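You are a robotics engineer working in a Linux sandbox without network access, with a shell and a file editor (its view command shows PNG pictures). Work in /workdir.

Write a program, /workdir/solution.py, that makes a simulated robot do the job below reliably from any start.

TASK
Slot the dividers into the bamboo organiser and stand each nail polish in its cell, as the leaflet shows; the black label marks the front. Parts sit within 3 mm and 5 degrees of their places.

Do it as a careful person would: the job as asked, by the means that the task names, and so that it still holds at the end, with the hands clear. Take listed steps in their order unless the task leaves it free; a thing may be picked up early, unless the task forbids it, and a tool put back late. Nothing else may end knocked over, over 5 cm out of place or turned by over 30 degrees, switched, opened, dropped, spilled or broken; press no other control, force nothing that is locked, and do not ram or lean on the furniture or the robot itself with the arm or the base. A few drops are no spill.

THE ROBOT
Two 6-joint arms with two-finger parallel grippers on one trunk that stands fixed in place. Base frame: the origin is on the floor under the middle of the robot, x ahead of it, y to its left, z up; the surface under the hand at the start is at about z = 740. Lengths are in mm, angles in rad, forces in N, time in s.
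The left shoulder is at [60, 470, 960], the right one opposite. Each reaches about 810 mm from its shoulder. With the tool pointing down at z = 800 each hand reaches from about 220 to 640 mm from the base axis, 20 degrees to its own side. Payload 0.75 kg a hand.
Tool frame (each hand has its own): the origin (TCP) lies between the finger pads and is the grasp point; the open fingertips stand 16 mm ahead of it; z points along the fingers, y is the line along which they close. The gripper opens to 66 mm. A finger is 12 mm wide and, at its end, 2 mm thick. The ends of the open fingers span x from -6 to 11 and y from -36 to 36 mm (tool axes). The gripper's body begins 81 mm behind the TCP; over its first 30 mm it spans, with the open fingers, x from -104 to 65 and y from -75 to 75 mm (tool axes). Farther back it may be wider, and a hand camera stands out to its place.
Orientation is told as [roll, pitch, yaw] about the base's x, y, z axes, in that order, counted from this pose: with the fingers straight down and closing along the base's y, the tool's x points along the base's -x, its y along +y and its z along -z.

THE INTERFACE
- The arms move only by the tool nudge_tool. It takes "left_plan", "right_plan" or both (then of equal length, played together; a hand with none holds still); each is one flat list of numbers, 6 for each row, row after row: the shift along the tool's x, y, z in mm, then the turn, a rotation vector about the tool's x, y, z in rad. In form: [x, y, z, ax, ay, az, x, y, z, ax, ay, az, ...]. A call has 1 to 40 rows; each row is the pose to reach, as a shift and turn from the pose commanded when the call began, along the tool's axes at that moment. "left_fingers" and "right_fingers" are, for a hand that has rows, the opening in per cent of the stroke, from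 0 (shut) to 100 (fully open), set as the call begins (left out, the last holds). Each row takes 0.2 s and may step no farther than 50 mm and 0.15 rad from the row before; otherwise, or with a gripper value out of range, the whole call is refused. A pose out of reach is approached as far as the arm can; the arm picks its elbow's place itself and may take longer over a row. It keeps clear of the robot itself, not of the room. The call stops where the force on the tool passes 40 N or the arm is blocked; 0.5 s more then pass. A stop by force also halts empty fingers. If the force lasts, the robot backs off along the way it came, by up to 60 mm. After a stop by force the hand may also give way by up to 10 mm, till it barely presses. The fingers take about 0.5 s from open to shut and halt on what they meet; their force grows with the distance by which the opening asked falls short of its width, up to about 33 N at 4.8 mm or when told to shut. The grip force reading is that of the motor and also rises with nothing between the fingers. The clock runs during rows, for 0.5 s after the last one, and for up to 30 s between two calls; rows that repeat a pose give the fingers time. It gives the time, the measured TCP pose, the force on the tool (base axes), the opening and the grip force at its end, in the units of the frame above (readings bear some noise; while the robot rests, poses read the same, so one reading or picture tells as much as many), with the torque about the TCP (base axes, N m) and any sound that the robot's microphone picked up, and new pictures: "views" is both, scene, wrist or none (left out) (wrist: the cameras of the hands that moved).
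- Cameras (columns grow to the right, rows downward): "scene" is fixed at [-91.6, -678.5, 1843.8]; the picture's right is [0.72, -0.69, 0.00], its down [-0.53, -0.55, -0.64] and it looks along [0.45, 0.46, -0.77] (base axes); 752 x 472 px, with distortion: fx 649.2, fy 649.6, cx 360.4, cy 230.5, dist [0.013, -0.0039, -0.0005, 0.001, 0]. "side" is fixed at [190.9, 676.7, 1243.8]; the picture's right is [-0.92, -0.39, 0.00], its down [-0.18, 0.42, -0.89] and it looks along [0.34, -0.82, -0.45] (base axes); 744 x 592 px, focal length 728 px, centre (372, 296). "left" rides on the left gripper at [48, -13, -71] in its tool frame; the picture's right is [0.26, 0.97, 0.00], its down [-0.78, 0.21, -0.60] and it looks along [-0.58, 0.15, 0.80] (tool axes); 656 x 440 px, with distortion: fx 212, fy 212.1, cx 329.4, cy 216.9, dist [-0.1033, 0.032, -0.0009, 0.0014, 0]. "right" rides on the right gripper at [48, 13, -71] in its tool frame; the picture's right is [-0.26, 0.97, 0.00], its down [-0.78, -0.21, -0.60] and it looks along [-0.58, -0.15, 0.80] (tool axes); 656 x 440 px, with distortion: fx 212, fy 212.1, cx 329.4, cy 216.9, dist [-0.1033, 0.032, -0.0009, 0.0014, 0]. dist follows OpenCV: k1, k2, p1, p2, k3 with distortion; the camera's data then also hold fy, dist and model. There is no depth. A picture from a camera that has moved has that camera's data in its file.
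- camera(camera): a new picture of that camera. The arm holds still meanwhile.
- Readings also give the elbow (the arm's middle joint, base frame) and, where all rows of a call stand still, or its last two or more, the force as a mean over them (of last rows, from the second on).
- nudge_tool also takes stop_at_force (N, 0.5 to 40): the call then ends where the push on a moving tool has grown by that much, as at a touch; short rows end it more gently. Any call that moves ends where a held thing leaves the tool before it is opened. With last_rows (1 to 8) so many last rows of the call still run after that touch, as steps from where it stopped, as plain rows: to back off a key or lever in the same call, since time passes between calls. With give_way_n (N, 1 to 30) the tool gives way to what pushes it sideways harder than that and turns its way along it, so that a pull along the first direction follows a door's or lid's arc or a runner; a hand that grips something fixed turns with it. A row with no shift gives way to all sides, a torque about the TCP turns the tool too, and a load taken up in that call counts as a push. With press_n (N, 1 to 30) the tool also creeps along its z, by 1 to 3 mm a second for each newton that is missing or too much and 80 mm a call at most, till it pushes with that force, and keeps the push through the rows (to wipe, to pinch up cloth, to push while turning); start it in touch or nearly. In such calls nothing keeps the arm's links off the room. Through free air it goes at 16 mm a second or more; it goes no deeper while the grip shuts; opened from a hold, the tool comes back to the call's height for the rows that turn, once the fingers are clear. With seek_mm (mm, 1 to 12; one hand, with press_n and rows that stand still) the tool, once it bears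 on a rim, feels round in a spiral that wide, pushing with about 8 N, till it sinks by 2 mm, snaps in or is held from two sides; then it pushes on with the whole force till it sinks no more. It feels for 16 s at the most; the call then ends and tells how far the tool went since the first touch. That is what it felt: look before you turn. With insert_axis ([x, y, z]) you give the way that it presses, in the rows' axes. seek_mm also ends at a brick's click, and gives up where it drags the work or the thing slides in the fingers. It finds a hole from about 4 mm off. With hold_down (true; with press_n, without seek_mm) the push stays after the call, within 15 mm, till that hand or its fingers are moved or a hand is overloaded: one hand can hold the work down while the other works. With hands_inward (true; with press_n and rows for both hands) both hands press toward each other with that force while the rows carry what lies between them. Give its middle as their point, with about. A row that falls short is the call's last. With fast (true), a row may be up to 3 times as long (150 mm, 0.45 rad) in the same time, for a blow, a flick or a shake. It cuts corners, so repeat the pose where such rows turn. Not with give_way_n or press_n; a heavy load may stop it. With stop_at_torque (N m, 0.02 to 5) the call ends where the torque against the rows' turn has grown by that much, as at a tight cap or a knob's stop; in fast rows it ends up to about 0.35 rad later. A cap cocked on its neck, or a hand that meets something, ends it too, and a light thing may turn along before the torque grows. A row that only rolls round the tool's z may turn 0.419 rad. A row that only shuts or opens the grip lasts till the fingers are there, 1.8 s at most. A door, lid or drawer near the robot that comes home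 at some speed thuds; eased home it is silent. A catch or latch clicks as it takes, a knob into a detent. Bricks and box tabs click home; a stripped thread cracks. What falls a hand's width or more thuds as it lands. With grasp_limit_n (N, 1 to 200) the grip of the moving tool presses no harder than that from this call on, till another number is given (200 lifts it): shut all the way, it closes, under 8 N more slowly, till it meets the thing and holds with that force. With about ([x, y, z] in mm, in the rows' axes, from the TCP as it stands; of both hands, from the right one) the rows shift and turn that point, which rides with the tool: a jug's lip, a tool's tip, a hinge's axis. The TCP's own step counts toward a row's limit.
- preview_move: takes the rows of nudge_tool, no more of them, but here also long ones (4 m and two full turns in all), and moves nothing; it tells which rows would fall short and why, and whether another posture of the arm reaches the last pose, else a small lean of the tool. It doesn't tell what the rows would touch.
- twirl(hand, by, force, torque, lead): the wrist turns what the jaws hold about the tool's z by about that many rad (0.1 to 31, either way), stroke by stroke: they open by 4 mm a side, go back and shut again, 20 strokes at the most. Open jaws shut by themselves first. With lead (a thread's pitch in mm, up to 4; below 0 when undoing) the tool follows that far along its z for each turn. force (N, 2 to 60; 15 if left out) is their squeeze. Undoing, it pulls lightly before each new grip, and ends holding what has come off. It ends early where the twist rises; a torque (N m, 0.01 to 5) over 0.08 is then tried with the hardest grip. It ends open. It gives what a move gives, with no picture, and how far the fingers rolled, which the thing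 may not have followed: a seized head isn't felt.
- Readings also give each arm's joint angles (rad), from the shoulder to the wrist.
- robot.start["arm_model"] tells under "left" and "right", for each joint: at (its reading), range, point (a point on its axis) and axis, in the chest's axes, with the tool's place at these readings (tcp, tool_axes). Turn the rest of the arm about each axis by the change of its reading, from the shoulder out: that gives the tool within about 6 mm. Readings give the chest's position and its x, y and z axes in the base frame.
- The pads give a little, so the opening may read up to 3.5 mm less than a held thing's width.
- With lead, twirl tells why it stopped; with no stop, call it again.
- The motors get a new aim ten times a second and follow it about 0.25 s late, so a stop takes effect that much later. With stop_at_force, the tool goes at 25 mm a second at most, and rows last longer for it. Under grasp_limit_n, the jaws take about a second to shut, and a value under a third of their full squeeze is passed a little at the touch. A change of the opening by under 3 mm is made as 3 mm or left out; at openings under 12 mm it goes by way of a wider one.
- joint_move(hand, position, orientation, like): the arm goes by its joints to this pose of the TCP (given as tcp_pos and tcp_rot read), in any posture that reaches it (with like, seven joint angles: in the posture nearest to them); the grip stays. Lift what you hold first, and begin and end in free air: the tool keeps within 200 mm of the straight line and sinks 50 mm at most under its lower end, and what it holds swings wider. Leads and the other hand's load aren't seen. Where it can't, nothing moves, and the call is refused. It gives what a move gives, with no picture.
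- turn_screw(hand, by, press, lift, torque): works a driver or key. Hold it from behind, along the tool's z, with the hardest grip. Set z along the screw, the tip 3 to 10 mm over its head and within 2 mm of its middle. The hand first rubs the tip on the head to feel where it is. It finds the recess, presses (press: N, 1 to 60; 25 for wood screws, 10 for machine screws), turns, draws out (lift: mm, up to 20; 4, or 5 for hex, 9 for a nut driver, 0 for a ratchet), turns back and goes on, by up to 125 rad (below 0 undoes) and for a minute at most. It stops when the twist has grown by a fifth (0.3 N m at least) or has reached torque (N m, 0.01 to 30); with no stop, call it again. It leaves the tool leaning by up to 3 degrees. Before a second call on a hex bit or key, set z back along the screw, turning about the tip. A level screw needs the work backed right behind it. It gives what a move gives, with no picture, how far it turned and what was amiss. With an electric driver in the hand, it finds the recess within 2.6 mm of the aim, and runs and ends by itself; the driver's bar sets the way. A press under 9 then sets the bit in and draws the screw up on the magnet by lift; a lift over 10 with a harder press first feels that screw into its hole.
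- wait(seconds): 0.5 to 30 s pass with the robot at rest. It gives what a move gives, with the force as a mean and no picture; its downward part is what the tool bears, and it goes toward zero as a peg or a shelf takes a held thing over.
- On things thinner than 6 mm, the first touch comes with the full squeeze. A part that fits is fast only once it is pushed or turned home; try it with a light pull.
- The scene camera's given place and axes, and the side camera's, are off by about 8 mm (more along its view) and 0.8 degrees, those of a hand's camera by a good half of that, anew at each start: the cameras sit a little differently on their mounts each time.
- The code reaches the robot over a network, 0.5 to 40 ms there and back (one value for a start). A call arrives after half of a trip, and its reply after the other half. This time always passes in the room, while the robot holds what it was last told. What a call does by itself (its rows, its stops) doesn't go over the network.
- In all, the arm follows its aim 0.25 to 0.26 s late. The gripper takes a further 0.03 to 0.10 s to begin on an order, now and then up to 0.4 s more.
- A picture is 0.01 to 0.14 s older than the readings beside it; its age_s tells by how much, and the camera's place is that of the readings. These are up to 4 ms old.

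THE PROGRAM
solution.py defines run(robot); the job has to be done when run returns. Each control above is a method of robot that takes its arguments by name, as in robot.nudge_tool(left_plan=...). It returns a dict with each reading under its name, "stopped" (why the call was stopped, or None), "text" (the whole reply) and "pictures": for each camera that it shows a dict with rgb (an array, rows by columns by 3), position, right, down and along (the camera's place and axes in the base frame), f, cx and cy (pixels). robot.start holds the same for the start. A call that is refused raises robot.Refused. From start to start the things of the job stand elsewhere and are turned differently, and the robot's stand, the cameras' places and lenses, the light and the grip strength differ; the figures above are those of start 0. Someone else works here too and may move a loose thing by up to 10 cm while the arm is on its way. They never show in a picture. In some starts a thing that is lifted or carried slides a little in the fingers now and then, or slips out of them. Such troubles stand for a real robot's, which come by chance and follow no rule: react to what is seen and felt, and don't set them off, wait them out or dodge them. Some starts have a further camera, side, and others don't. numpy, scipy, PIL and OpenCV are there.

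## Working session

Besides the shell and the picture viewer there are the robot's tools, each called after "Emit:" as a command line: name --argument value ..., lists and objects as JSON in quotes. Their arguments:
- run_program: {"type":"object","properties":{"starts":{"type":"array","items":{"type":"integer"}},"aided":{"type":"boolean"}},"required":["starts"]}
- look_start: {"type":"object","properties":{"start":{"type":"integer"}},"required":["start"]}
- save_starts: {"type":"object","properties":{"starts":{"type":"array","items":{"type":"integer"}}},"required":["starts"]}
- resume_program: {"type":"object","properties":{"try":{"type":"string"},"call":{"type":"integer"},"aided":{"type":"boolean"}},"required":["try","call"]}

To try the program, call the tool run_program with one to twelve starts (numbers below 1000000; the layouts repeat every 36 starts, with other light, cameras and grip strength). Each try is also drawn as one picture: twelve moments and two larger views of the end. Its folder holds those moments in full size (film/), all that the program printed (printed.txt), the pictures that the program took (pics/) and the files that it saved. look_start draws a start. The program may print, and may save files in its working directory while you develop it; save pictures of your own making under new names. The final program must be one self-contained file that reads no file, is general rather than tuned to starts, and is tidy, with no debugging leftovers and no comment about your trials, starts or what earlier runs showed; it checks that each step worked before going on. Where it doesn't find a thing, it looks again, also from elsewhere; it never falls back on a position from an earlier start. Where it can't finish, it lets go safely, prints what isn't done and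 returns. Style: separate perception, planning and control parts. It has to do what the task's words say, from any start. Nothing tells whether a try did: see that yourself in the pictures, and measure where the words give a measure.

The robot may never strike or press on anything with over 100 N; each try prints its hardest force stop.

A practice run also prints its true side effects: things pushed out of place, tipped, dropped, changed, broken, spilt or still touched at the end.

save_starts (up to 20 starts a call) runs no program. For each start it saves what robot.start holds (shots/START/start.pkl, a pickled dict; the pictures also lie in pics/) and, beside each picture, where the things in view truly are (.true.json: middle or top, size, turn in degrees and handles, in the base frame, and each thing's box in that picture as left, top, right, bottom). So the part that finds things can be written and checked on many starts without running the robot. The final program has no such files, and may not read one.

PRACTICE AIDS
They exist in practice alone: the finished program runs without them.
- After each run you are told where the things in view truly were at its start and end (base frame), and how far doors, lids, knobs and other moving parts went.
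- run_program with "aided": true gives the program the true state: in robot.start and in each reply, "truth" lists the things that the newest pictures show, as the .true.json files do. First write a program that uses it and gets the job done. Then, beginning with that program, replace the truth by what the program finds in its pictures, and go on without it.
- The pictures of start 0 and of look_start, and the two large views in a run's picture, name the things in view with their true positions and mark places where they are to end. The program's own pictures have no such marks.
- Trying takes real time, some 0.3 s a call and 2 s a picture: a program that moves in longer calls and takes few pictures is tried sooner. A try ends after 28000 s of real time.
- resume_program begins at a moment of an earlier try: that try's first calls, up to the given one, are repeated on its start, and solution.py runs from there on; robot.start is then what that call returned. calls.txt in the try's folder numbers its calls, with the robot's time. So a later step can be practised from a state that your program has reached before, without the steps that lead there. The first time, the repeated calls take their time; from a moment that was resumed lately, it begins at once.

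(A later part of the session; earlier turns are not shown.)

```bash
cd /workdir && cat src/10_geometry.py src/20_models.py
```

```text
import itertools

import cv2
import numpy as np
from scipy.spatial.transform import Rotation

# --------------------------------------------------------------------------------------------------
# Geometry: poses are 4 x 4 matrices, twists are [shift, rotation vector], lengths are in mm.
# --------------------------------------------------------------------------------------------------

X, Y, Z = np.eye(3)
DOWNWARD = np.diag([-1.0, 1.0, -1.0])


def unit(vectors):
    vectors = np.asarray(vectors, float)
    return vectors / np.maximum(np.linalg.norm(vectors, axis=-1, keepdims=True), 1e-9)


def wrap(angle):
    return (angle + np.pi) % (2 * np.pi) - np.pi


def skew(v):
    return np.array([[0, -v[2], v[1]], [v[2], 0, -v[0]], [-v[1], v[0], 0.0]])


def turn(axis, angle):
    k = skew(axis)
    return np.eye(3) + np.sin(angle) * k + (1 - np.cos(angle)) * k @ k


def pose(position=(0, 0, 0), rotation=None):
    result = np.eye(4)
    result[:3, 3] = position
    if rotation is not None:
        result[:3, :3] = rotation
    return result


def flat_pose(x, y, z, yaw):
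    return pose((x, y, z), turn(Z, yaw))


def yaw_of(place):
    return np.arctan2(place[1, 0], place[0, 0])


def inverse(place):
    return pose(-place[:3, :3].T @ place[:3, 3], place[:3, :3].T)


def apply(place, points):
    return np.asarray(points, float) @ place[:3, :3].T + place[:3, 3]


def shifted(place, shift):
    return pose(place[:3, 3] + shift, place[:3, :3])


def twist_pose(twist):
    return pose(twist[:3], turn(unit(twist[3:]), np.linalg.norm(twist[3:])))


def pose_twist(place):
    return np.r_[place[:3, 3], Rotation.from_matrix(place[:3, :3]).as_rotvec()]


def gap(start, end):
    """The shift and the turn from one pose to another, along the axes of their common frame."""
    return np.r_[end[:3, 3] - start[:3, 3], Rotation.from_matrix(end[:3, :3] @ start[:3, :3].T).as_rotvec()]


def blend(start, end, part):
    step = gap(start, end) * part
    return pose(start[:3, 3] + step[:3], twist_pose(step)[:3, :3] @ start[:3, :3])


def adjoint(place):
    rotation = place[:3, :3]
    return np.block([[rotation, skew(place[:3, 3]) @ rotation], [np.zeros((3, 3)), rotation]])


def spread(shift, degrees):
    """The covariance of a twist with these standard deviations."""
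    return np.diag(np.r_[np.broadcast_to(shift, 3), np.radians(np.broadcast_to(degrees, 3))] ** 2)


def tool_pose(position, yaw, tilt=0.0):
    """The tool pointing down, its tip swung by tilt toward the heading yaw."""
    return pose(position, turn(Z, yaw) @ DOWNWARD @ turn(Y, -tilt))


class Chain:
    """The kinematics of one arm."""

    JOINTS = [0, 1, 3, 4, 5, 6]
    LEVER = np.r_[1, 1, 1, 200, 200, 200]
    MARGIN = np.array([0.1, 0.1, 0.3, 0.1, 0.06, 0.1])

    def __init__(self, model, chest):
        self.zero = np.array(model["at"])[self.JOINTS]
        self.low, self.high = np.array(model["range"])[self.JOINTS].T
        self.points = apply(chest, np.array(model["point"])[self.JOINTS])
        self.axes = unit(np.array(model["axis"])[self.JOINTS] @ chest[:3, :3].T)
        self.home = chest @ pose(model["tcp"], Rotation.from_matrix(np.array(model["tool_axes"]).T).as_matrix())
        self.shoulder = self.points[1]
        self.wrist = apply(inverse(self.home), self.points[4])

    def forward(self, angles):
        """The tool's pose, and the joints' twists in the base frame as columns."""
        place, twists = np.eye(4), np.zeros((6, 6))
        for i, (axis, point, angle) in enumerate(zip(self.axes, self.points, angles - self.zero)):
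            twists[3:, i] = place[:3, :3] @ axis
            twists[:3, i] = skew(apply(place, point)) @ twists[3:, i]
            rotation = turn(axis, angle)
            place = place @ pose(point - rotation @ point, rotation)
        return place @ self.home, twists

    def solve(self, goal, angles):
        """The joint angles near the given ones that reach the goal, or None."""
        angles = np.array(angles, float)
        for _ in range(40):
            place, twists = self.forward(angles)
            error = gap(place, goal) * self.LEVER
            if np.abs(error).max() < 0.01:
                inside = (angles > self.low + self.MARGIN).all() and (angles < self.high - self.MARGIN).all()
                return angles if inside else None
            jacobian = adjoint(pose(-place[:3, 3])) @ twists * self.LEVER[:, None]
            step = np.linalg.solve(jacobian.T @ jacobian + np.eye(6), jacobian.T @ error)
            angles += step * min(1.0, 0.35 / np.abs(step).max())
        return None

    def posture(self, goal):
        """Elbow-up joint angles for the goal, or None."""
        offset = apply(goal, self.wrist) - self.shoulder
        zero_heading = np.arctan2(*np.cross(self.axes[1], Z)[1::-1])
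        for flip in (0, np.pi):
            waist = wrap(self.zero[0] + (np.arctan2(offset[1], offset[0]) - zero_heading + flip) * self.axes[0][2])
            seed = np.array([waist, 0.0, 1.3, 0.0, 1.3, 0.0])
            place = self.forward(seed)[0]
            if (place[:3, 3] - self.shoulder)[:2] @ offset[:2] > 0:
                seed[5] = yaw_of(inverse(place) @ goal)
                return self.solve(goal, seed)
        return None

    def stretch(self, goal):
        """The distance from the shoulder to the wrist with the tool at the goal."""
        return np.linalg.norm(apply(goal, self.wrist) - self.shoulder)
# --------------------------------------------------------------------------------------------------
# Models: the parts, the hand and the leaflet's plan.
# The organiser's frame lies on the table under its middle, with x from the label to the back.
# A divider's frame is the middle of its top edge, with x along it. A bottle's is its foot.
# --------------------------------------------------------------------------------------------------

TABLE, TRAY_FLOOR = 740.0, 5.0
ORGANISER_HALF = np.array([111.5, 137.0])
WALL, RIB, RIM, FLOOR, PITCH = 8.0, 4.0, 46.0, 6.0, 51.0
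DIVIDER_HALF = {"long": 128.5, "short": 103.0}
DIVIDER_HEIGHT, DIVIDER_THICKNESS, NOTCH, NOTCH_MOUTH = 40.0, 5.0, 5.7, 8.0
RACK_KINDS, RACK_PITCH, RACK_HALF = ["short", "long"] * 3 + ["short"], 33.0, np.array([140.0, 120.0])
BODY_RADIUS, SHOULDER, CAP_RADIUS, COLLAR, BOTTLE_HEIGHT = 17.6, 32.0, 9.0, 44.0, 76.0
FULL_OPENING = 66.0

# The leaflet: long dividers first, then the short ones, then the bottles.
SLOTS = ([("long", flat_pose(x * PITCH, 0, RIM, -np.pi / 2)) for x in (1, 0, -1)]
         + [("short", flat_pose(0, y * PITCH, RIM, 0)) for y in (1.5, 0.5, -0.5, -1.5)])
CELLS = {colour: pose((x * PITCH, y * PITCH, FLOOR)) for colour, x, y in (
    ("red", 1.5, 2), ("orange", 1.5, 1), ("yellow", 1.5, 0), ("green", 1.5, -1), ("blue", 1.5, -2),
    ("pink", -0.5, 1), ("purple", -0.5, -1))}

# Hue, its tolerance (degrees) and the least saturation.
TINTS = {"red": (357, 11, 0.55), "orange": (22, 10, 0.55), "yellow": (54, 12, 0.5), "green": (138, 25, 0.38),
         "blue": (219, 16, 0.48), "purple": (272, 22, 0.4), "pink": (324, 22, 0.17), "bamboo": (38, 22, 0.22)}

# Kinds of edge: of a lit top face, against what lies behind, of wood on the lining, of a finger, of a bottle.
TOP, OUTLINE, BORDER, DARK, PAINT = range(5)


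class Shape:
    """Boxes that hide what lies behind them, and points on the edges that a picture shows."""

    def __init__(self):
        self.boxes, self.rows = np.zeros((0, 2, 3)), np.zeros((0, 13))

    def box(self, corner, opposite):
        self.boxes = np.concatenate([self.boxes, np.sort([corner, opposite], axis=0)[None]])

    def edge(self, start, end, face, outward, kind):
        """Points 1 mm apart on the edge where a face with this normal ends toward outward."""
        start, end = np.array(start, float), np.array(end, float)
        count = max(1, int(np.linalg.norm(end - start) - 1))
        along = unit(end - start)
        points = (start + end) / 2 + along * (np.arange(count) - (count - 1) / 2)[:, None]
        self.rows = np.vstack([self.rows, np.c_[points, np.tile(np.r_[along, face, outward, kind], (count, 1))]])

    def edges(self, eye):
        """The rows of the edge points that are turned toward the eye."""
        to_eye, kind = unit(eye - self.rows[:, :3]), self.rows[:, 12]
        facing, outer_facing = (to_eye * self.rows[:, 6:9]).sum(1), (to_eye * self.rows[:, 9:12]).sum(1)
        return self.rows[(facing > 0.03) & ((kind != OUTLINE) | (outer_facing < 0.02)) | (kind == DARK)]

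    def hides(self, eye, points):
        ray = points - eye
        ray[np.abs(ray) < 1e-9] = 1e-9
        crossings = (self.boxes[None] - eye) / ray[:, None, None, :]
        enter, leave = crossings.min(2).max(2), crossings.max(2).min(2)
        return ((enter < leave) & (enter < 1) & (leave > 0)).any(1)

    def covers(self, eye, points):
        """Like hides, for points of the shape's own edges."""
        return self.hides(eye, points)


class BottleShape(Shape):
    """A solid of revolution, whose outline depends on where it is seen from."""

    def __init__(self, colour):
        super().__init__()
        self.colour = colour
        for radius, low, high in ((BODY_RADIUS, 0, SHOULDER + 4), (CAP_RADIUS, SHOULDER, BOTTLE_HEIGHT)):
            for x, y in ((1.0, 0.45), (0.8, 0.8), (0.45, 1.0)):
                self.box((-radius * x, -radius * y, low), (radius * x, radius * y, high))

    def edges(self, eye):
        outline = Shape()
        bearing, distance = np.arctan2(eye[1], eye[0]), np.hypot(eye[0], eye[1])
        for radius, low, high in ((BODY_RADIUS, 2, SHOULDER), (CAP_RADIUS, COLLAR + 2, BOTTLE_HEIGHT - 1)):
            for side in (-1, 1) if distance > radius + 2 else ():
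                outward = turn(Z, bearing + side * np.arccos(radius / distance)) @ X
                outline.edge(outward * radius + Z * low, outward * radius + Z * high, np.zeros(3), outward, PAINT)
        rings = [outline.rows]
        for radius, height in ((BODY_RADIUS - 0.5, 0.5), (BODY_RADIUS - 0.3, SHOULDER), (CAP_RADIUS - 0.4, BOTTLE_HEIGHT)):
            angles = np.arange(0, 2 * np.pi, 1 / radius)
            outward = np.c_[np.cos(angles), np.sin(angles), 0 * angles]
            points = outward * radius + Z * height
            to_eye = unit(eye - points)
            near = (to_eye * outward).sum(1) > 0
            keep = near if height < SHOULDER else ~near
            if height == SHOULDER:
                keep &= (to_eye * unit(outward + 0.85 * Z)).sum(1) > 0
            rings.append(np.c_[points, np.cross(Z, outward), 0 * points, outward, 0 * angles + PAINT][keep])
        return np.vstack(rings)

    def covers(self, eye, points):
        ray = eye[:2] - points[:, :2]
        part = np.clip(-(points[:, :2] * ray).sum(1) / np.maximum((ray * ray).sum(1), 1e-9), 0, 1)
        nearest = points + part[:, None] * (eye - points)
        behind_cap = (np.hypot(*nearest[:, :2].T) < CAP_RADIUS + 1) & (nearest[:, 2] < BOTTLE_HEIGHT + CAP_RADIUS)
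        return behind_cap & (points[:, 2] < COLLAR)


def between_slots(half, centres, width):
    ends = [-half] + [centre + side * width / 2 for centre in centres for side in (-1, 1)] + [half]
    return list(zip(ends[::2], ends[1::2]))


def grid_lines(count):
    return (np.arange(count) - (count - 1) / 2) * PITCH


def organiser_shape():
    shape = Shape()
    for axis, side in itertools.product((0, 1), (-1, 1)):
        out, along = np.eye(3)[axis] * side, np.eye(3)[1 - axis]
        span = along * ORGANISER_HALF[1 - axis]
        outer, groove, inner = (out * (ORGANISER_HALF[axis] - depth) for depth in (0, WALL, WALL + RIB))
        shape.box(outer - span, groove + span + Z * RIM)
        shape.edge(outer - span + Z * RIM, outer + span + Z * RIM, Z, out, TOP)
        shape.edge(outer - span + Z * 2, outer + span + Z * 2, out, -Z, OUTLINE)
        ribs = between_slots(ORGANISER_HALF[1 - axis] - WALL - RIB, grid_lines(4 - axis), NOTCH_MOUTH)
        for i, (start, end) in enumerate(np.array(ribs)[..., None] * along):
            shape.box(inner + start, groove + end + Z * RIM)
            shape.edge(inner + start + Z * RIM, inner + end + Z * RIM, Z, -out, TOP)
            shape.edge(inner + start + Z * FLOOR, inner + end + Z * FLOOR, -out, -Z, BORDER)
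            if i > 0:
                shape.edge(inner + start + Z * RIM, groove + start + Z * RIM, Z, -along, TOP)
            if i < len(ribs) - 1:
                shape.edge(inner + end + Z * RIM, groove + end + Z * RIM, Z, along, TOP)
    return shape


def divider_shape(kind):
    """Long dividers are notched from above, short ones from below."""
    shape = Shape()
    half, y, height = DIVIDER_HALF[kind], DIVIDER_THICKNESS / 2, DIVIDER_HEIGHT
    upper, lower = (grid_lines(4), []) if kind == "long" else ([], grid_lines(3))
    for notches, top in ((upper, 0), (lower, -height / 2)):
        for start, end in between_slots(half, notches, NOTCH):
            shape.box((start, -y, top - height / 2), (end, y, top))
    for side in (-1, 1):
        for start, end in between_slots(half, upper, NOTCH_MOUTH):
            shape.edge((start, side * y, 0), (end, side * y, 0), Z, side * Y, TOP)
            x = end if side > 0 else start
            shape.edge((x, -y, 0), (x, y, 0), Z, side * X, TOP)
        for start, end in between_slots(half, lower, NOTCH_MOUTH):
            shape.edge((start, side * y, -height), (end, side * y, -height), side * Y, -Z, OUTLINE)
        for way in (-1, 1):
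            corner = (way * half, side * y, 2 - height), (way * half, side * y, 0)
            shape.edge(*corner, side * Y, way * X, OUTLINE)
            shape.edge(*corner, way * X, side * Y, OUTLINE)
    return shape


def joined(parts):
    """One shape from (shape, pose) pairs that are turned by about whole right angles."""
    whole = Shape()
    for shape, place in parts:
        rows = shape.rows.copy()
        rows[:, :12] = (rows[:, :12].reshape(-1, 3) @ place[:3, :3].T).reshape(-1, 12)
        rows[:, :3] += place[:3, 3]
        whole.rows = np.vstack([whole.rows, rows])
        for corners in shape.boxes:
            whole.box(*apply(place, corners))
    return whole


# One finger in the tool frame, y counted from its inner face: two convex hulls; its outline and its cut-out.
FINGER_HULLS = [np.array(corners, float) for corners in (
    [(8.4, 0, 15.6), (-1.4, 0, 15.5), (8.4, 2.3, 14.8), (20, 27, -42), (22, 3, -42), (-26, 7, -53), (-22, 22, -53)],
    [(31, 3, -51), (31, 26, -51), (24, 26, -42), (32, 28, -59), (28, 28, -67), (-26, 6, -53), (-26, 6, -68),
     (22, 3, -70), (22, 30, -70)])]
FINGER_OUTLINE = [((8.58, 2.25, 14.66), (17.18, 20.85, -28.17), Y), ((-0.59, -0.26, 15.62), (-23.66, 6.15, -47.47), -X),
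                  ((8.45, -0.04, 14.72), (-1.32, -0.25, 14.35), Z), ((0.98, 2.21, -6.82), (-16.34, 7.01, -54.76), -X),
                  ((-15.72, 7.22, -56.8), (-4.31, 7.31, -56.81), -Z), ((3.05, 2.32, -6.76), (6.0, 3.88, -22.09), X)]


def finger_shape(opening):
    shape = Shape()
    for side, (start, end, outward) in itertools.product((-1, 1), FINGER_OUTLINE):
        start, end = ((np.array(point) + Y * opening / 2) * (1, side, 1) for point in (start, end))
        shape.edge(start, end, np.zeros(3), outward * (1, side, 1), DARK)
    return shape


def hand_shape(opening):
    """Generous boxes round the fingers, the gripper's body, its camera and the wrist."""
    shape = Shape()
    for side, (back, front, thickness, high, low) in itertools.product((-1, 1), (
            (-7, 14, 9, -6, 18), (-16, 21, 17, -32, -6), (-26, 34, 32, -81, -32))):
        shape.box((back, side * (opening / 2 - 1), high), (front, side * (opening / 2 + thickness), low))
    shape.box((-42, -77, -125), (42, 77, -78))
    shape.box((30, -28, -105), (70, 28, -66))
    shape.box((-122, -28, -160), (-30, 28, -92))
    shape.box((-45, -45, -260), (45, 45, -120))
    return shape


ORGANISER = organiser_shape()
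DIVIDERS = {kind: divider_shape(kind) for kind in DIVIDER_HALF}
```

```bash
cd /workdir && cat src/30_vision.py src/40_estimate.py
```

```text
# --------------------------------------------------------------------------------------------------
# Perception, part 1: finding shapes in one picture and fitting them to its edges.
# --------------------------------------------------------------------------------------------------

class View:
    """A picture with its lens, and the part of it that the fingers leave free."""

    def __init__(self, picture, camera):
        self.camera = camera
        self.rgb = picture["rgb"].astype(np.float32)
        self.focal = np.array([picture["f"], picture.get("fy", picture["f"])])
        self.centre = np.array([picture["cx"], picture["cy"]])
        self.distortion = np.array(picture.get("dist", np.zeros(5)), float)
        self.free = np.zeros(self.rgb.shape[:2], np.uint8)
        self.free[3:-3, 3:-3] = 1

    def project(self, points):
        depth = np.maximum(points[..., 2], 1e-3)
        x, y = np.clip(points[..., 0] / depth, -20, 20), np.clip(points[..., 1] / depth, -20, 20)
        k1, k2, p1, p2, k3 = self.distortion
        r2 = x * x + y * y
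        near = np.minimum(r2, 6.0)
        gain = 1 + near * (k1 + near * (k2 + near * k3))
        return np.stack([x * gain + 2 * p1 * x * y + p2 * (r2 + 2 * x * x),
                         y * gain + p1 * (r2 + 2 * y * y) + 2 * p2 * x * y], -1) * self.focal + self.centre

    def sample(self, pixels, image=None):
        pixels = pixels.astype(np.float32)
        return cv2.remap(self.rgb if image is None else image, pixels[..., 0], pixels[..., 1], cv2.INTER_LINEAR,
                         borderMode=cv2.BORDER_REPLICATE)

    def is_free(self, pixels):
        height, width = self.free.shape
        return self.free[np.clip(np.round(pixels[..., 1]), 0, height - 1).astype(int),
                         np.clip(np.round(pixels[..., 0]), 0, width - 1).astype(int)] > 0

    def mask_fingers(self, tool, opening, margin=6):
        mask = np.zeros_like(self.free)
        mix = np.linspace(0, 1, 7)[:, None, None, None]
        for side, hull in itertools.product((-1, 1), FINGER_HULLS):
            corners = apply(tool, (hull + Y * opening / 2) * (1, side, 1))
            points = (corners[:, None] * mix + corners[None] * (1 - mix)).reshape(-1, 3)
            pixels = np.clip(self.project(points[points[:, 2] > 3]), -3000, 3000)
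            cv2.fillConvexPoly(mask, cv2.convexHull(pixels.astype(np.int32)), 1)
        self.free[cv2.dilate(mask, np.ones((2 * margin + 1,) * 2, np.uint8)) > 0] = 0


def likeness(rgb, tint):
    """How well the colours of an image match a named tint, from 0 to 1."""
    hue, tolerance, least = TINTS[tint]
    hsv = cv2.cvtColor(rgb.astype(np.float32) / 255, cv2.COLOR_RGB2HSV)
    off = np.degrees(wrap(np.radians(hsv[..., 0] - hue))) / tolerance
    return (np.exp(-off ** 4) * np.clip((hsv[..., 1] - least) / 0.12 + 0.8, 0, 1)
            * np.clip(hsv[..., 2] / 0.06 - 1.5, 0, 1)).astype(np.float32)


class EdgeScan:
    """The visible edge points of a shape at a pose, and what the picture shows across each of them."""

    STEP = 0.5

    def __init__(self, view, shape, place, others, reach, spacing=3.0):
        eye = inverse(place)[:3, 3]
        rows, tangent = self._visible(view, shape, place, others, spacing)
        self.count = len(rows)
        if not self.count:
            return
        points = apply(place, rows[:, :3])
        self.pixels = view.project(points)
        normal = tangent[:, ::-1] * (1, -1)
        inward = view.project(apply(place, rows[:, :3] - 0.2 * rows[:, 9:12])) - self.pixels
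        normal *= np.where((normal * inward).sum(1) < 0, -1, 1)[:, None]
        slope = np.stack([((view.project(points + 0.01 * a) - self.pixels) * normal).sum(1) * 100 for a in (X, Y, Z)], 1)
        self.jacobian = np.hstack([slope, np.cross(points, slope)])
        steps = int(reach / self.STEP) + 1
        self.offsets = np.arange(-steps, steps + 1) * self.STEP
        line = self.pixels[:, None] + normal[:, None] * (np.arange(-steps - 2, steps + 3) * self.STEP)[None, :, None]
        colour = sum(view.sample(line + tangent[:, None] * along) for along in (-1.2, 0, 1.2)) / 3
        if isinstance(shape, BottleShape):
            contrast = self._paint_contrast(colour, shape.colour)
        else:
            contrast = self._wood_contrast(colour, rows[:, 12:], (unit(eye - rows[:, :3]) * rows[:, 9:12]).sum(1) > 0.05)
        usable = view.is_free(line[:, 2:-2])
        self.response = np.where(usable, contrast ** 2 / (contrast ** 2 + 0.15 ** 2), 0.3)
        change = colour[:, 3:-1] - colour[:, 1:-3] + 0.5 * (colour[:, 4:] - colour[:, :-4])
        self.sharpness = np.linalg.norm(change, axis=2) * (contrast > 0.05) * usable

    @staticmethod
    def _visible(view, shape, place, others, spacing):
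        eye = inverse(place)[:3, 3]
        rows = shape.edges(eye)
        points = apply(place, rows[:, :3])
        pixels = view.project(points)
        keep = (points[:, 2] > 8) & view.is_free(pixels)
        rows, pixels = rows[keep], pixels[keep]
        tangent = view.project(apply(place, rows[:, :3] + 0.2 * rows[:, 3:6])) - pixels
        keep = np.diff(np.cumsum(np.linalg.norm(tangent, axis=1) * 5 / spacing).astype(int), prepend=-1) > 0
        rows, tangent = rows[keep], unit(tangent[keep])
        lifted = rows[:, :3] + 0.3 * rows[:, 6:9] + 0.3 * rows[:, 9:12] * (rows[:, 12:] != BORDER)
        keep = ~shape.covers(eye, lifted)
        for other, other_place in others:
            relative = inverse(other_place) @ place
            keep[keep] = ~other.hides(apply(relative, eye), apply(relative, lifted[keep]))
        return rows[keep], tangent[keep]

    @staticmethod
    def _wood_contrast(colour, kind, wood_beyond):
        """Top faces are lighter than what adjoins them, wood is warmer than all else, fingers are darker."""
        light = np.log(colour[..., :2].mean(2) + 20)
        warmth = np.log((colour[..., 0] + 20) / (colour[..., 2] + 20))
        lighter, warmer = light[:, 4:] - light[:, :-4], warmth[:, 4:] - warmth[:, :-4]
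        lighter = np.maximum(lighter * ((kind == TOP) * 1.0 - (kind == DARK)), 0)
        warmer = np.maximum(warmer, 0) * np.where((kind == TOP) & wood_beyond[:, None] | (kind == DARK), 0, 1.3)
        return np.hypot(lighter, warmer)

    @staticmethod
    def _paint_contrast(colour, tint):
        """Any change of colour counts, the more so where it leads inward to the bottle's own hue."""
        logs = np.log(colour + 20)
        step = logs[:, 4:] - logs[:, :-4]
        hue = np.cos(np.radians(TINTS[tint][0] - np.array([0, 120, 240]))) * np.sqrt(2 / 3)
        return 0.7 * np.linalg.norm(step - 0.5 * step.mean(2, keepdims=True), axis=2) + 1.6 * np.maximum(step @ hue, 0)

    def peaks(self):
        """The offset of the best edge on each line, and its strength."""
        s = self.sharpness
        is_peak = (s[:, 1:-1] >= s[:, :-2]) & (s[:, 1:-1] > s[:, 2:]) & (s[:, :-2] > 0) & (s[:, 2:] > 0)
        nearness = np.exp(-0.5 * (self.offsets[1:-1] / self.offsets[-1] * 1.5) ** 2)
        merit = is_peak * self.response[:, 1:-1] * s[:, 1:-1] ** 0.5 * nearness
        row, best = np.arange(self.count), merit.argmax(1) + 1
        before, at, after = s[row, best - 1], s[row, best], s[row, best + 1]
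        found = merit[row, best - 1] > 0
        fine = np.where(found, 0.5 * (before - after) / np.minimum(before - 2 * at + after, -1e-6), 0)
        return self.offsets[best] + fine * self.STEP, self.response[row, best] * found


class Fit:
    """A shape's pose in a picture. Its edges ask for a twist from there with matrix @ twist = target."""

    def __init__(self, view, shape, guess, covariance, others):
        self.view, self.shape, self.others = view, shape, others
        self.pose, self.share, self.count, self.in_view = guess, 0.0, 0, 0
        scale = np.r_[1, 1, 1, 150, 150, 150]
        values, vectors = np.linalg.eigh(covariance * np.outer(scale, scale))
        basis = vectors * np.sqrt(np.maximum(values, 1e-6)) / scale[:, None]
        random = np.random.default_rng(0)
        for part in (1.0, 0.4, 0.15):
            if not self._search(basis * part, random):
                break
        self._refine(basis, np.linalg.solve(basis, pose_twist(self.pose @ inverse(guess))))

    def _search(self, basis, random):
        """Moves to the pose within the prior whose edges respond best; tells whether the prior was wide."""
        probe = EdgeScan(self.view, self.shape, self.pose, self.others, 1, 6.0)
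        if probe.count < 4:
            return False
        reach = float(np.clip(2.5 * np.percentile(np.linalg.norm(probe.jacobian @ basis, axis=1), 80), 3, 70))
        scan = EdgeScan(self.view, self.shape, self.pose, self.others, reach, 5.0 if probe.count > 40 else 2.5)
        if scan.count < 4:
            return False
        effect = scan.jacobian @ basis
        middle, rows = len(scan.offsets) // 2, np.arange(scan.count)
        curvature, axes = np.linalg.eigh(effect.T @ effect / scan.count)
        cloud, blur = random.standard_normal((1500, 6)), reach / 7
        while True:
            smooth = cv2.dilate(scan.response.astype(np.float32), np.ones((1, 2 * int(blur) + 1), np.uint8))
            smooth = cv2.GaussianBlur(smooth, (0, 1), max(blur / scan.STEP * 0.7, 0.5))
            smooth[:, [0, -1]] = 0.1
            for _ in range(2):
                columns = np.clip(np.rint(cloud @ effect.T / scan.STEP).astype(int) + middle, 0, 2 * middle)
                best = cloud[np.argsort(0.003 * (cloud ** 2).sum(1) - smooth[rows, columns].mean(1))[:60]]
                scatter = axes / np.sqrt(np.maximum(curvature, 0) / (0.5 * blur) ** 2 + 6)
                cloud = np.vstack([best, np.repeat(best, 9, 0) + random.standard_normal((540, 6)) @ scatter.T])
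            if blur < 1:
                self.pose = twist_pose(basis @ best[0]) @ self.pose
                return reach > 8
            blur *= 0.65

    def _refine(self, basis, moved):
        for reach, tolerance in ((4, 2.0), (3, 1.2), (2, 0.8), (2, 0.6)):
            scan = EdgeScan(self.view, self.shape, self.pose, self.others, reach)
            if scan.count < 8:
                return
            offset, strength = scan.peaks()
            effect, step = scan.jacobian @ basis, np.zeros(6)
            for _ in range(4):
                weight = strength / (1 + ((offset - effect @ step) / tolerance) ** 2) ** 2
                step = np.linalg.solve(effect.T @ (effect * weight[:, None]) + np.eye(6), effect.T @ (weight * offset) - moved)
            moved = moved + step
            self.pose = twist_pose(basis @ step) @ self.pose
        residual = offset - effect @ step
        self.pixels, self.good = scan.pixels, (strength > 0.3) & (np.abs(residual) < 1.0)
        self.in_view, self.count, self.share = scan.count, int(self.good.sum()), float(self.good.mean())
        self.surprise = float(np.linalg.norm(moved))
        if isinstance(self.shape, BottleShape):
            self.share *= min(1.0, self._fill() / 0.3)
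        orthogonal, self.matrix = np.linalg.qr(scan.jacobian * np.sqrt(weight)[:, None])
        self.target = orthogonal.T @ (residual * np.sqrt(weight))

    def _fill(self):
        """How much of what lies just inside a bottle's outline has its colour."""
        axis = self.view.project(apply(self.pose, np.outer([20, 30, 50, 60, 70], Z)))
        nearest = axis[np.linalg.norm(self.pixels[:, None] - axis, axis=2).argmin(1)]
        inside = np.stack([self.pixels + (nearest - self.pixels) * part for part in (0.25, 0.5)])
        return likeness(self.view.sample(inside), self.shape.colour).mean()


def table_grid(height, cell):
    x, y = np.meshgrid(np.arange(150, 860, cell), np.arange(-720, 720, cell), indexing="ij")
    return np.stack([x, y, np.full(x.shape, height)], -1).astype(float)


def propose_wood(view, camera, shape, height, count=6, cell=5.0):
    """Level poses at this height where the picture's bamboo-coloured patches resemble the shape, best first."""
    grid = table_grid(height + shape.boxes[..., 2].mean() + 8, cell)
    pixels = view.project(apply(inverse(camera), grid))
    wood = np.where(view.is_free(pixels), view.sample(pixels, likeness(view.rgb, "bamboo")), 0.35).astype(np.float32)
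    offsets = np.stack(np.meshgrid(*[np.arange(-44, 45) * cell] * 2, indexing="ij"), -1)
    yaws, scores = np.radians(np.arange(-90, 90, 7.5)), []
    for yaw in yaws:
        local = (offsets @ turn(Z, yaw)[:2, :2])[:, :, None]
        outside = np.maximum(np.maximum(shape.boxes[:, 0, :2] - local, local - shape.boxes[:, 1, :2]), 0)
        distance = np.linalg.norm(outside, axis=-1).min(-1)
        on, off = distance < 7, (distance > 28) & (distance < 60)
        scores.append(cv2.filter2D(wood, -1, (on / on.sum() - off / off.sum()).astype(np.float32)))
    scores, found = np.array(scores), []
    for _ in range(count):
        k, i, j = np.unravel_index(scores.argmax(), scores.shape)
        if scores[k, i, j] < 0.15:
            break
        found.append(flat_pose(*grid[i, j, :2], height, yaws[k]))
        scores[np.arange(k - 2, k + 3) % len(yaws), max(i - 4, 0):i + 5, max(j - 4, 0):j + 5] = -1
    return found


def propose_bottles(view, camera, colours, count=3, cell=4.0):
    """For each colour, poses of a standing bottle whose outline that colour fills, best first."""
    feet = table_grid(TABLE + TRAY_FLOOR, cell)
    toward = unit(camera[:3, 3] - feet)
    across = unit(np.cross(Z, toward))
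    upward = np.cross(toward, across)
    top, foot = Z * BOTTLE_HEIGHT + upward * CAP_RADIUS * toward[..., 2:], -upward * BODY_RADIUS * toward[..., 2:]
    inside = [Z * z + across * s for z, s in ((32, -12), (32, 12), (24, 0), (42, 0), (56, 0), (68, 0))]
    inside += [top - upward * 3, top - upward * 7]
    outside = [Z * z + across * s for z, s in ((20, -25), (20, 25), (50, -22), (50, 22), (72, -17), (72, 17))]
    outside += [top + upward * 10, foot - upward * 4, foot - upward * 10]
    pixels = [view.project(apply(inverse(camera), feet + offset)) for offset in inside + outside]
    weights = [1 / len(inside)] * len(inside) + [-1 / len(outside)] * len(outside)
    found = {}
    for colour in colours:
        image = likeness(view.rgb, colour) * view.free
        scores = sum(weight * view.sample(p, image) for weight, p in zip(weights, pixels))
        scores, found[colour] = cv2.GaussianBlur(scores, (0, 0), 0.8), []
        for _ in range(count):
            i, j = np.unravel_index(scores.argmax(), scores.shape)
            if scores[i, j] < 0.35:
                break
            found[colour].append(pose(feet[i, j]))
            scores[max(i - 5, 0):i + 6, max(j - 5, 0):j + 6] = -1
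    return found
# --------------------------------------------------------------------------------------------------
# Perception, part 2: one Kalman filter over the arms' errors, the cameras' mounts and the parts' poses.
# --------------------------------------------------------------------------------------------------

class Frame:
    """A pose within a parent frame, with six error terms: a twist along its own axes."""

    def __init__(self, parent, local, terms):
        self.parent, self.local, self.terms = parent, local, terms

    def effect(self, place):
        return adjoint(place)

    def correct(self, error):
        self.local = self.local @ twist_pose(error)


class ArmFrame(Frame):
    """The end of an arm, whose six error terms are offsets of the joints' readings."""

    def __init__(self, chain, terms):
        super().__init__(None, np.eye(4), terms)
        self.chain, self.offsets = chain, np.zeros(6)

    def read(self, angles):
        self.angles = angles
        self.local, self.twists = self.chain.forward(angles + self.offsets)

    def effect(self, place):
        return self.twists

    def correct(self, error):
        self.offsets = self.offsets + error
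        self.read(self.angles)


class Estimate:
    """A tree of named frames with the joint covariance of their errors."""

    def __init__(self):
        self.frames, self.covariance = {}, np.zeros((0, 0))

    def _terms(self, name, covariance):
        if name in self.frames:
            terms = self.frames[name].terms
        else:
            terms = slice(len(self.covariance), len(self.covariance) + 6)
            self.covariance = np.pad(self.covariance, (0, 6))
        self.covariance[terms], self.covariance[:, terms] = 0, 0
        self.covariance[terms, terms] = covariance
        return terms

    def put(self, name, parent, local, covariance):
        self.frames[name] = Frame(parent, local, self._terms(name, covariance))

    def put_arm(self, name, chain, covariance):
        self.frames[name] = ArmFrame(chain, self._terms(name, covariance))

    def loosen(self, name, covariance):
        terms = self.frames[name].terms
        self.covariance[terms, terms] += covariance

    def fade(self, name, keep, covariance):
        """Lets a frame's error relax toward zero with this covariance, keeping a part of it."""
        frame = self.frames[name]
        frame.local = twist_pose(pose_twist(frame.local) * keep)
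        self.covariance[frame.terms] *= keep
        self.covariance[:, frame.terms] *= keep
        self.loosen(name, covariance * (1 - keep ** 2))

    def _locate(self, name):
        if name is None:
            return np.eye(4), np.zeros((6, len(self.covariance)))
        frame = self.frames[name]
        place, jacobian = self._locate(frame.parent)
        place = place @ frame.local
        jacobian[:, frame.terms] += frame.effect(place)
        return place, jacobian

    def relation(self, name, within):
        """A frame's pose within another, and how the error terms move it there."""
        (place, jacobian), (base, base_jacobian) = self._locate(name), self._locate(within)
        return inverse(base) @ place, adjoint(inverse(base)) @ (jacobian - base_jacobian)

    def pose(self, name, within=None):
        return self.relation(name, within)[0]

    def predict(self, name, within):
        place, jacobian = self.relation(name, within)
        return place, jacobian @ self.covariance @ jacobian.T

    def learn(self, name, within, fit):
        total = np.zeros(len(self.covariance))
        for _ in range(3):
            place, jacobian = self.relation(name, within)
            effect = fit.matrix @ jacobian
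            gain = np.linalg.solve(effect @ self.covariance @ effect.T + np.eye(6), effect @ self.covariance).T
            error = gain @ (fit.target - fit.matrix @ pose_twist(place @ inverse(fit.pose)) + effect @ total)
            for frame in self.frames.values():
                frame.correct((error - total)[frame.terms])
            total = error
        self.covariance -= gain @ effect @ self.covariance
        self.covariance = (self.covariance + self.covariance.T) / 2
```

```bash
cd /workdir && cat src/50_scene.py src/60_planning.py
```

```text
# --------------------------------------------------------------------------------------------------
# Perception, part 3: what stands where. Things are frames in the estimate that have a shape.
# --------------------------------------------------------------------------------------------------

SIDES = ("left", "right")
JOINT_OFFSETS = np.diag(np.array([0.025, 0.015, 0.015, 0.045, 0.025, 0.05]) ** 2)
WOBBLE = spread(0.7, 0.15)
DIVIDER_KINDS = {f"divider {i + 1}": kind for i, kind in enumerate(RACK_KINDS)}
RACK_PLACES = {name: pose((0, (i - 3) * RACK_PITCH, TRAY_FLOOR + DIVIDER_HEIGHT)) for i, name in enumerate(DIVIDER_KINDS)}


def level_spread(shift, degrees):
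    return spread((shift, shift, 0.2), (0.05, 0.05, degrees))


def told_tool(reply, side):
    rotation = Rotation.from_euler("xyz", reply[f"{side}_tcp_rot"]).as_matrix()
    return pose(reply[f"{side}_tcp_pos"], rotation @ DOWNWARD)


def told_camera(picture):
    axes = np.array([picture["right"], picture["down"], picture["along"]]).T
    return pose(picture["position"], Rotation.from_matrix(axes).as_matrix())


class Scene(Estimate):
    def __init__(self, start):
        super().__init__()
        self.chains, self.angles, self.opening, self.shapes = {}, {}, {}, {}
        self.put("table", None, pose((0, 0, TABLE)), spread((0, 0, 2), 0.05))
        chest = pose(start["chest position"], np.array(start["chest axes"]).T)
        for side in SIDES:
            self.chains[side] = Chain(start["arm_model"][side], chest)
            self.put_arm(f"{side} arm", self.chains[side], JOINT_OFFSETS)
            self.put(f"{side} tool", f"{side} arm", np.eye(4), WOBBLE)
            self.put(f"{side} fingers", f"{side} tool", np.eye(4), spread(0.2, 0.15))
            mount = inverse(told_tool(start, side)) @ told_camera(start["pictures"][side])
            self.put(f"{side} camera", f"{side} tool", mount, spread((3.5, 3.5, 6.5), 0.4))
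        self.fixed_cameras = [name for name in start["pictures"] if name not in SIDES]
        for name in self.fixed_cameras:
            self.put(f"{name} camera", None, told_camera(start["pictures"][name]), spread((8, 8, 14), 0.8))
        self.read(start)

    def read(self, reply):
        """Takes over the joints' and the grippers' readings."""
        for side in SIDES:
            angles = np.array(reply[f"{side}_joint angles"])[Chain.JOINTS]
            travel = np.abs(angles - self.angles.get(side, angles)).max()
            if travel > 0.0005:
                self.fade(f"{side} tool", 0.85 * np.exp(-travel / 0.3), WOBBLE)
            self.angles[side], self.opening[side] = angles, reply[f"{side}_gripper_width"]
            self.frames[f"{side} arm"].read(angles)

    def view(self, picture, camera, empty_handed=False):
        """A picture made ready for fitting; empty fingers in it tell how the camera sits on its hand."""
        view = View(picture, f"{camera} camera")
        if camera in SIDES:
            if empty_handed and self.opening[camera] > 15:
                fit = Fit(view, finger_shape(self.opening[camera]), *self.predict(f"{camera} fingers", view.camera), [])
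                if fit.share > 0.75:
                    self.learn(f"{camera} fingers", view.camera, fit)
            view.mask_fingers(self.pose(f"{camera} tool", view.camera), self.opening[camera])
        return view

    def parent(self, name):
        return self.frames[name].parent

    def place(self, name, parent, where, covariance):
        """Puts a thing at a pose in the base frame, to move with the parent from now on."""
        self.put(name, parent, inverse(self.pose(parent)) @ where, covariance)

    def members(self, name):
        """The things whose edges are fitted together under this name."""
        carried = [other for other in DIVIDER_KINDS if other in self.shapes and self.parent(other) == name]
        return carried + [name] * (name in self.shapes)

    def shape(self, name):
        members = self.members(name)
        if members == [name]:
            return self.shapes[name]
        return joined([(self.shapes[member], self.pose(member, name)) for member in members])

    def fit(self, view, name):
        members = self.members(name)
        others = [(shape, self.pose(other, view.camera)) for other, shape in self.shapes.items() if other not in members]
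        others += [(hand_shape(self.opening[side]), self.pose(f"{side} tool", view.camera))
                   for side in SIDES if view.camera != f"{side} camera"]
        guess, covariance = self.predict(name, view.camera)
        return Fit(view, self.shape(name), guess, 1.5 * covariance, others)

    def track(self, view, name):
        """Refines a thing's pose: True if it is seen there, False if it is not, None if it is out of view."""
        fit = self.fit(view, name)
        if fit.in_view < 15:
            return None
        if fit.share < 0.55:
            return False
        self.learn(name, view.camera, fit)
        return True

    def _try_poses(self, view, name, poses, covariance, least):
        """Puts a thing at the best of some proposed poses, if that fits well; else leaves all as it was."""
        before = dict(self.frames), self.covariance.copy()
        best = None
        for where in poses:
            self.place(name, "table", where, covariance)
            fit = self.fit(view, name)
            if fit.share > 0.6 and fit.count >= least and (best is None or fit.count * fit.share > best[0]):
                best = fit.count * fit.share, where, fit
        if best is None:
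            self.frames, self.covariance = before
            return False
        self.place(name, "table", best[1], covariance + spread((60, 60, 0), (0, 0, 0 if name in CELLS else 20)))
        self.learn(name, view.camera, best[2])
        return True

    def find(self, view, name):
        """Searches the whole picture for a thing that stands on the table or on a tray."""
        camera = self.pose(view.camera)
        new = not self.knows(name)
        if new:
            self._introduce(name)
        if name in CELLS:
            found = self._try_poses(view, name, propose_bottles(view, camera, [name])[name],
                                    spread((10, 10, 2), (0.3, 0.3, 0)), 15)
        else:
            height = TABLE + (DIVIDER_HEIGHT + TRAY_FLOOR / 2) * (name in DIVIDER_KINDS)
            poses = propose_wood(view, camera, self.shape(name), height)
            if not new:
                poses = [nearest_half_turn(where, self.pose(name)) for where in poses]
            covariance = spread((14, 14, 2.5), (0.3, 0.3, 5)) if name in DIVIDER_KINDS else level_spread(14, 5)
            found = self._try_poses(view, name, poses, covariance, 30 if name in DIVIDER_KINDS else 80)
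        if new and not found:
            for member in self.members(name):
                del self.shapes[member]
        return found

    def _introduce(self, name):
        self.put(name, "table", np.eye(4), np.zeros((6, 6)))
        if name == "rack":
            for divider, kind in DIVIDER_KINDS.items():
                self.put(divider, "rack", RACK_PLACES[divider], spread((0.7, 0.4, 0.2), (0.5, 0.1, 0.2)))
                self.shapes[divider] = DIVIDERS[kind]
        else:
            self.shapes[name] = BottleShape(name) if name in CELLS else ORGANISER

    def knows(self, name):
        return name in self.frames and bool(self.members(name))

    def label_side(self, view):
        """1 if the label is seen on the organiser's front wall, -1 if on its back wall, else 0."""
        place, darkness = self.pose("organiser", view.camera), {}
        for side in (1, -1):
            x = -side * (ORGANISER_HALF[0] - WALL / 2)
            pixels = view.project(apply(place, [[(x, y, RIM) for y in (-19, -16, 16, 19)],
                                                [(x, y, RIM) for y in (-55, -45, 45, 55)]]))
            if view.is_free(pixels).all():
                middle, beside = np.median(view.sample(pixels)[..., 0], axis=1)
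                darkness[side] = 1 - middle / beside
        side = max(darkness, key=darkness.get, default=0)
        return side if side and darkness[side] > 0.25 else 0


def nearest_half_turn(where, reference):
    """The pose, or the same turned by half a turn about its z, whichever is nearer to the reference."""
    return where if where[:3, 0] @ reference[:3, 0] >= 0 else where @ flat_pose(0, 0, 0, np.pi)
# --------------------------------------------------------------------------------------------------
# Planning: grips, and where the organiser has to stand for the left hand to reach all its slots and
# the right hand all its cells.
# --------------------------------------------------------------------------------------------------

HALF_TURN = flat_pose(0, 0, 0, np.pi)
TILTS = np.radians([10, 15, 20, 25, 30, 34, 38, 42])
EASY_STRETCH, FULL_STRETCH = 578.0, 599.0
DIVIDER_LIFT, BOTTLE_CARRY = 62.0, TABLE + FLOOR + BOTTLE_HEIGHT + 20
STAND_FRONT, STAND_TOP = 188.0, 845.0
HAND_CORNERS = np.array([(x, side * y, z) for x, y, z in ((67, 28, -71), (40, 75, -81), (-40, 75, -81), (-115, 25, -95))
                         for side in (-1, 1)], float)
MOST_EFFORT = 48.0


def edge_grip(along, tilt):
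    """The tool's pose for holding a top edge that runs along x, the fingers centred on a point of it."""
    return tool_pose((along + 8 * np.sin(tilt), 0, -4), 0, tilt)


def divider_grip(kind, tilt):
    """Dividers are held midway between two notches, so that the fingers end up inside cells."""
    return edge_grip(0 if kind == "long" else -PITCH / 2, tilt)


def bottle_grip(yaw, tilt):
    """The tool's pose, in the bottle's frame, with the pads on the middle of its cap."""
    return tool_pose((0, 0, 60), yaw, tilt) @ pose((-3.5, 0, -8))


def wall_grips(side):
    """The tool's poses, in the organiser's frame, for holding either side wall; the least tilted first."""
    return [facing @ pose((0, (1 if side == "left" else -1) * (ORGANISER_HALF[1] - 6), RIM)) @ edge_grip(x, tilt)
            for tilt in TILTS for x in (-0.5 * PITCH, 0.5 * PITCH, -1.5 * PITCH) for facing in (np.eye(4), HALF_TURN)]


def stretches(chain, tools):
    return np.linalg.norm(tools[..., :3, :3] @ chain.wrist + tools[..., :3, 3] - chain.shoulder, axis=-1)


def strain(chain, tools, lift):
    """How far the arm stretches with the tool at these poses or lifted from them; infinite on the robot's stand."""
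    lifted = tools + pose(Z * lift) - np.eye(4)
    corners = (tools[..., None, :3, :3] @ HAND_CORNERS[:, :, None])[..., 0] + tools[..., None, :3, 3]
    on_stand = ((corners[..., 0] < STAND_FRONT) & (corners[..., 2] < STAND_TOP)).any(-1)
    return np.where(on_stand, np.inf, np.maximum(stretches(chain, tools), stretches(chain, lifted)))


def effort(stretch, tilt):
    """A cost that prefers an upright tool and a bent arm."""
    return np.where(stretch > FULL_STRETCH, np.inf, np.degrees(tilt) + 1.2 * np.maximum(stretch - EASY_STRETCH, 0))


def divider_strain(chain, places, kind, tilt):
    """The strain of holding a divider at these poses by the nearer of its two possible grips."""
    return np.min([strain(chain, places @ half @ divider_grip(kind, tilt), DIVIDER_LIFT)
                   for half in (np.eye(4), HALF_TURN)], axis=0)


def bottle_strain(chain, feet, tilt):
    distance = np.linalg.norm(feet[..., :2] - chain.shoulder[:2], axis=-1) - np.linalg.norm(chain.wrist) * np.sin(tilt)
    return np.hypot(distance, BOTTLE_CARRY + 66 + np.linalg.norm(chain.wrist) * np.cos(tilt) - chain.shoulder[2])


def best_tilt(strain_at):
    costs = [effort(strain_at(tilt), tilt) for tilt in TILTS]
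    return TILTS[int(np.argmin(costs))] if np.isfinite(min(costs)) else None


def plan_divider(chain, kind, source, slot):
    """The tilt, and the divider's and the slot's poses turned so that one grip serves at both."""
    tilt = best_tilt(lambda t: max(divider_strain(chain, place, kind, t) for place in (source, slot)))
    if tilt is None:
        return None
    grip = divider_grip(kind, tilt)
    halves = [min((np.eye(4), HALF_TURN), key=lambda half: strain(chain, place @ half @ grip, DIVIDER_LIFT))
              for place in (source, slot)]
    return (grip, *halves)


def heading(chain, point):
    return np.arctan2(*(point[:2] - chain.shoulder[:2])[::-1])


def rectangle(place, half):
    return apply(place, [(x * half[0], y * half[1], 0) for x, y in ((1, 1), (-1, 1), (-1, -1), (1, -1))])[:, :2]


def clearance(places, obstacles):
    """The gap between the organiser at each of these poses and the nearest of some convex outlines or the stand."""
    local = np.c_[rectangle(np.eye(4), ORGANISER_HALF), np.zeros(4), np.ones(4)]
    corners = (places[..., None, :2, :] @ local[:, :, None])[..., 0]
    gaps = [corners[..., 0].min(-1) - STAND_FRONT + 22]
    for outline in obstacles:
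        normals = np.broadcast_to(unit((np.roll(outline, 1, 0) - outline)[:, ::-1] * (1, -1)), places.shape[:-2] + outline.shape)
        axes = np.concatenate([places[..., :2, :2], np.swapaxes(normals, -1, -2)], -1)
        own, other = corners @ axes, outline @ axes
        gaps.append(np.maximum(own.min(-2) - other.max(-2), other.min(-2) - own.max(-2)).max(-1))
    return np.min(gaps, axis=0)


def wall_costs(chain, side, places):
    """The effort of each wall grip (first axis) with the organiser at each pose."""
    costs = []
    for grip in wall_grips(side):
        tools = places @ grip
        outward = np.where(tools[..., 0, 0] < 0, 0, np.inf)
        costs.append(effort(strain(chain, tools, 30), np.arccos(-grip[2, 2])) + outward)
    return np.array(costs)


def plan_slide(start, goal, obstacles):
    """Poses from start to goal for sliding the organiser past the obstacles, or None."""
    margin = min(12.0, clearance(start, obstacles) - 2, clearance(goal, obstacles) - 2)
    best = None
    for end, pull in itertools.product((start, goal), np.arange(-30, 320, 15.0)):
        via = shifted(end, -X * pull)
        path = [start]
        for first, last in ((start, via), (via, goal)):
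            count = int(np.linalg.norm(gap(first, last) * Chain.LEVER) / 15)
            path += [blend(first, last, (i + 1) / count) for i in range(count)]
        path = np.array(path + [goal])
        if clearance(path, obstacles).min() >= margin and (best is None or len(path) < len(best)):
            best = path
    return best


def plan_wall_grips(chains, path):
    """A grip for each hand that serves for as much of the path as can be, and how many poses that is."""
    costs = {side: np.maximum.accumulate(wall_costs(chains[side], side, path), axis=1) for side in SIDES}
    count = min(np.isfinite(costs[side]).sum(1).max() for side in SIDES)
    return {side: wall_grips(side)[costs[side][:, count - 1].argmin()] for side in SIDES}, count


def stage_efforts(chains, places, stage):
    """The least effort of putting in each part of a stage (first axis) with the organiser at each pose."""
    if stage == "bottles":
        strains = [[bottle_strain(chains["right"], (places @ cell)[..., :3, 3], tilt) for tilt in TILTS] for cell in CELLS.values()]
    else:
        strains = [[divider_strain(chains["left"], places @ slot, kind, tilt) for tilt in TILTS] for kind, slot in SLOTS if kind == stage]
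    return np.array([np.min([effort(s, tilt) for s, tilt in zip(by_tilt, TILTS)], axis=0) for by_tilt in strains])


def plan_workplace(chains, start, obstacles, stages):
    """The path to a pose of the organiser that suits the first stage and as many after it as can be, or None."""
    places = np.array([nearest_half_turn(flat_pose(x, y, start[2, 3], yaw), start) for x in np.arange(304, 500, 8.0)
                       for y in np.arange(-200, 121, 8.0) for yaw in np.radians(np.arange(-70, 31, 5))])
    places = places[clearance(places, obstacles) > 15]
    travel = np.linalg.norm(places[:, :2, 3] - start[:2, 3], axis=1) / 50 + 10 * np.arccos(np.minimum(places[:, :3, 0] @ start[:3, 0], 1))
    by_stage = [stage_efforts(chains, places, stage) for stage in stages]
    for count in range(len(stages), 0, -1):
        efforts = np.concatenate(by_stage[:count])
        costs = np.where(efforts.max(0) < MOST_EFFORT - 6, (efforts.max(0) + efforts.mean(0)) / 2 + travel, np.inf)
        best = np.inf, None
        for index in np.argsort(costs)[:150]:
            if costs[index] >= best[0]:
                break
            path = plan_slide(start, places[index], obstacles)
            if path is not None and all(np.isfinite(wall_costs(chains[side], side, path).min(0)).all() for side in SIDES):
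                cost = costs[index] + 6 * (plan_wall_grips(chains, path)[1] < len(path))
                best = min(best, (cost, path), key=lambda option: option[0])
        if best[1] is not None:
            return best[1]
    return None


def watching_pose(side, point, distance=300.0):
    """The tool's pose for the free hand's camera to look across at a point from its own side of the table."""
    yaw = np.radians(110) * (1 if side == "right" else -1)
    return tool_pose(point + turn(Z, yaw) @ (85 - distance, 0, 0.57 * distance), yaw, np.radians(55))
```

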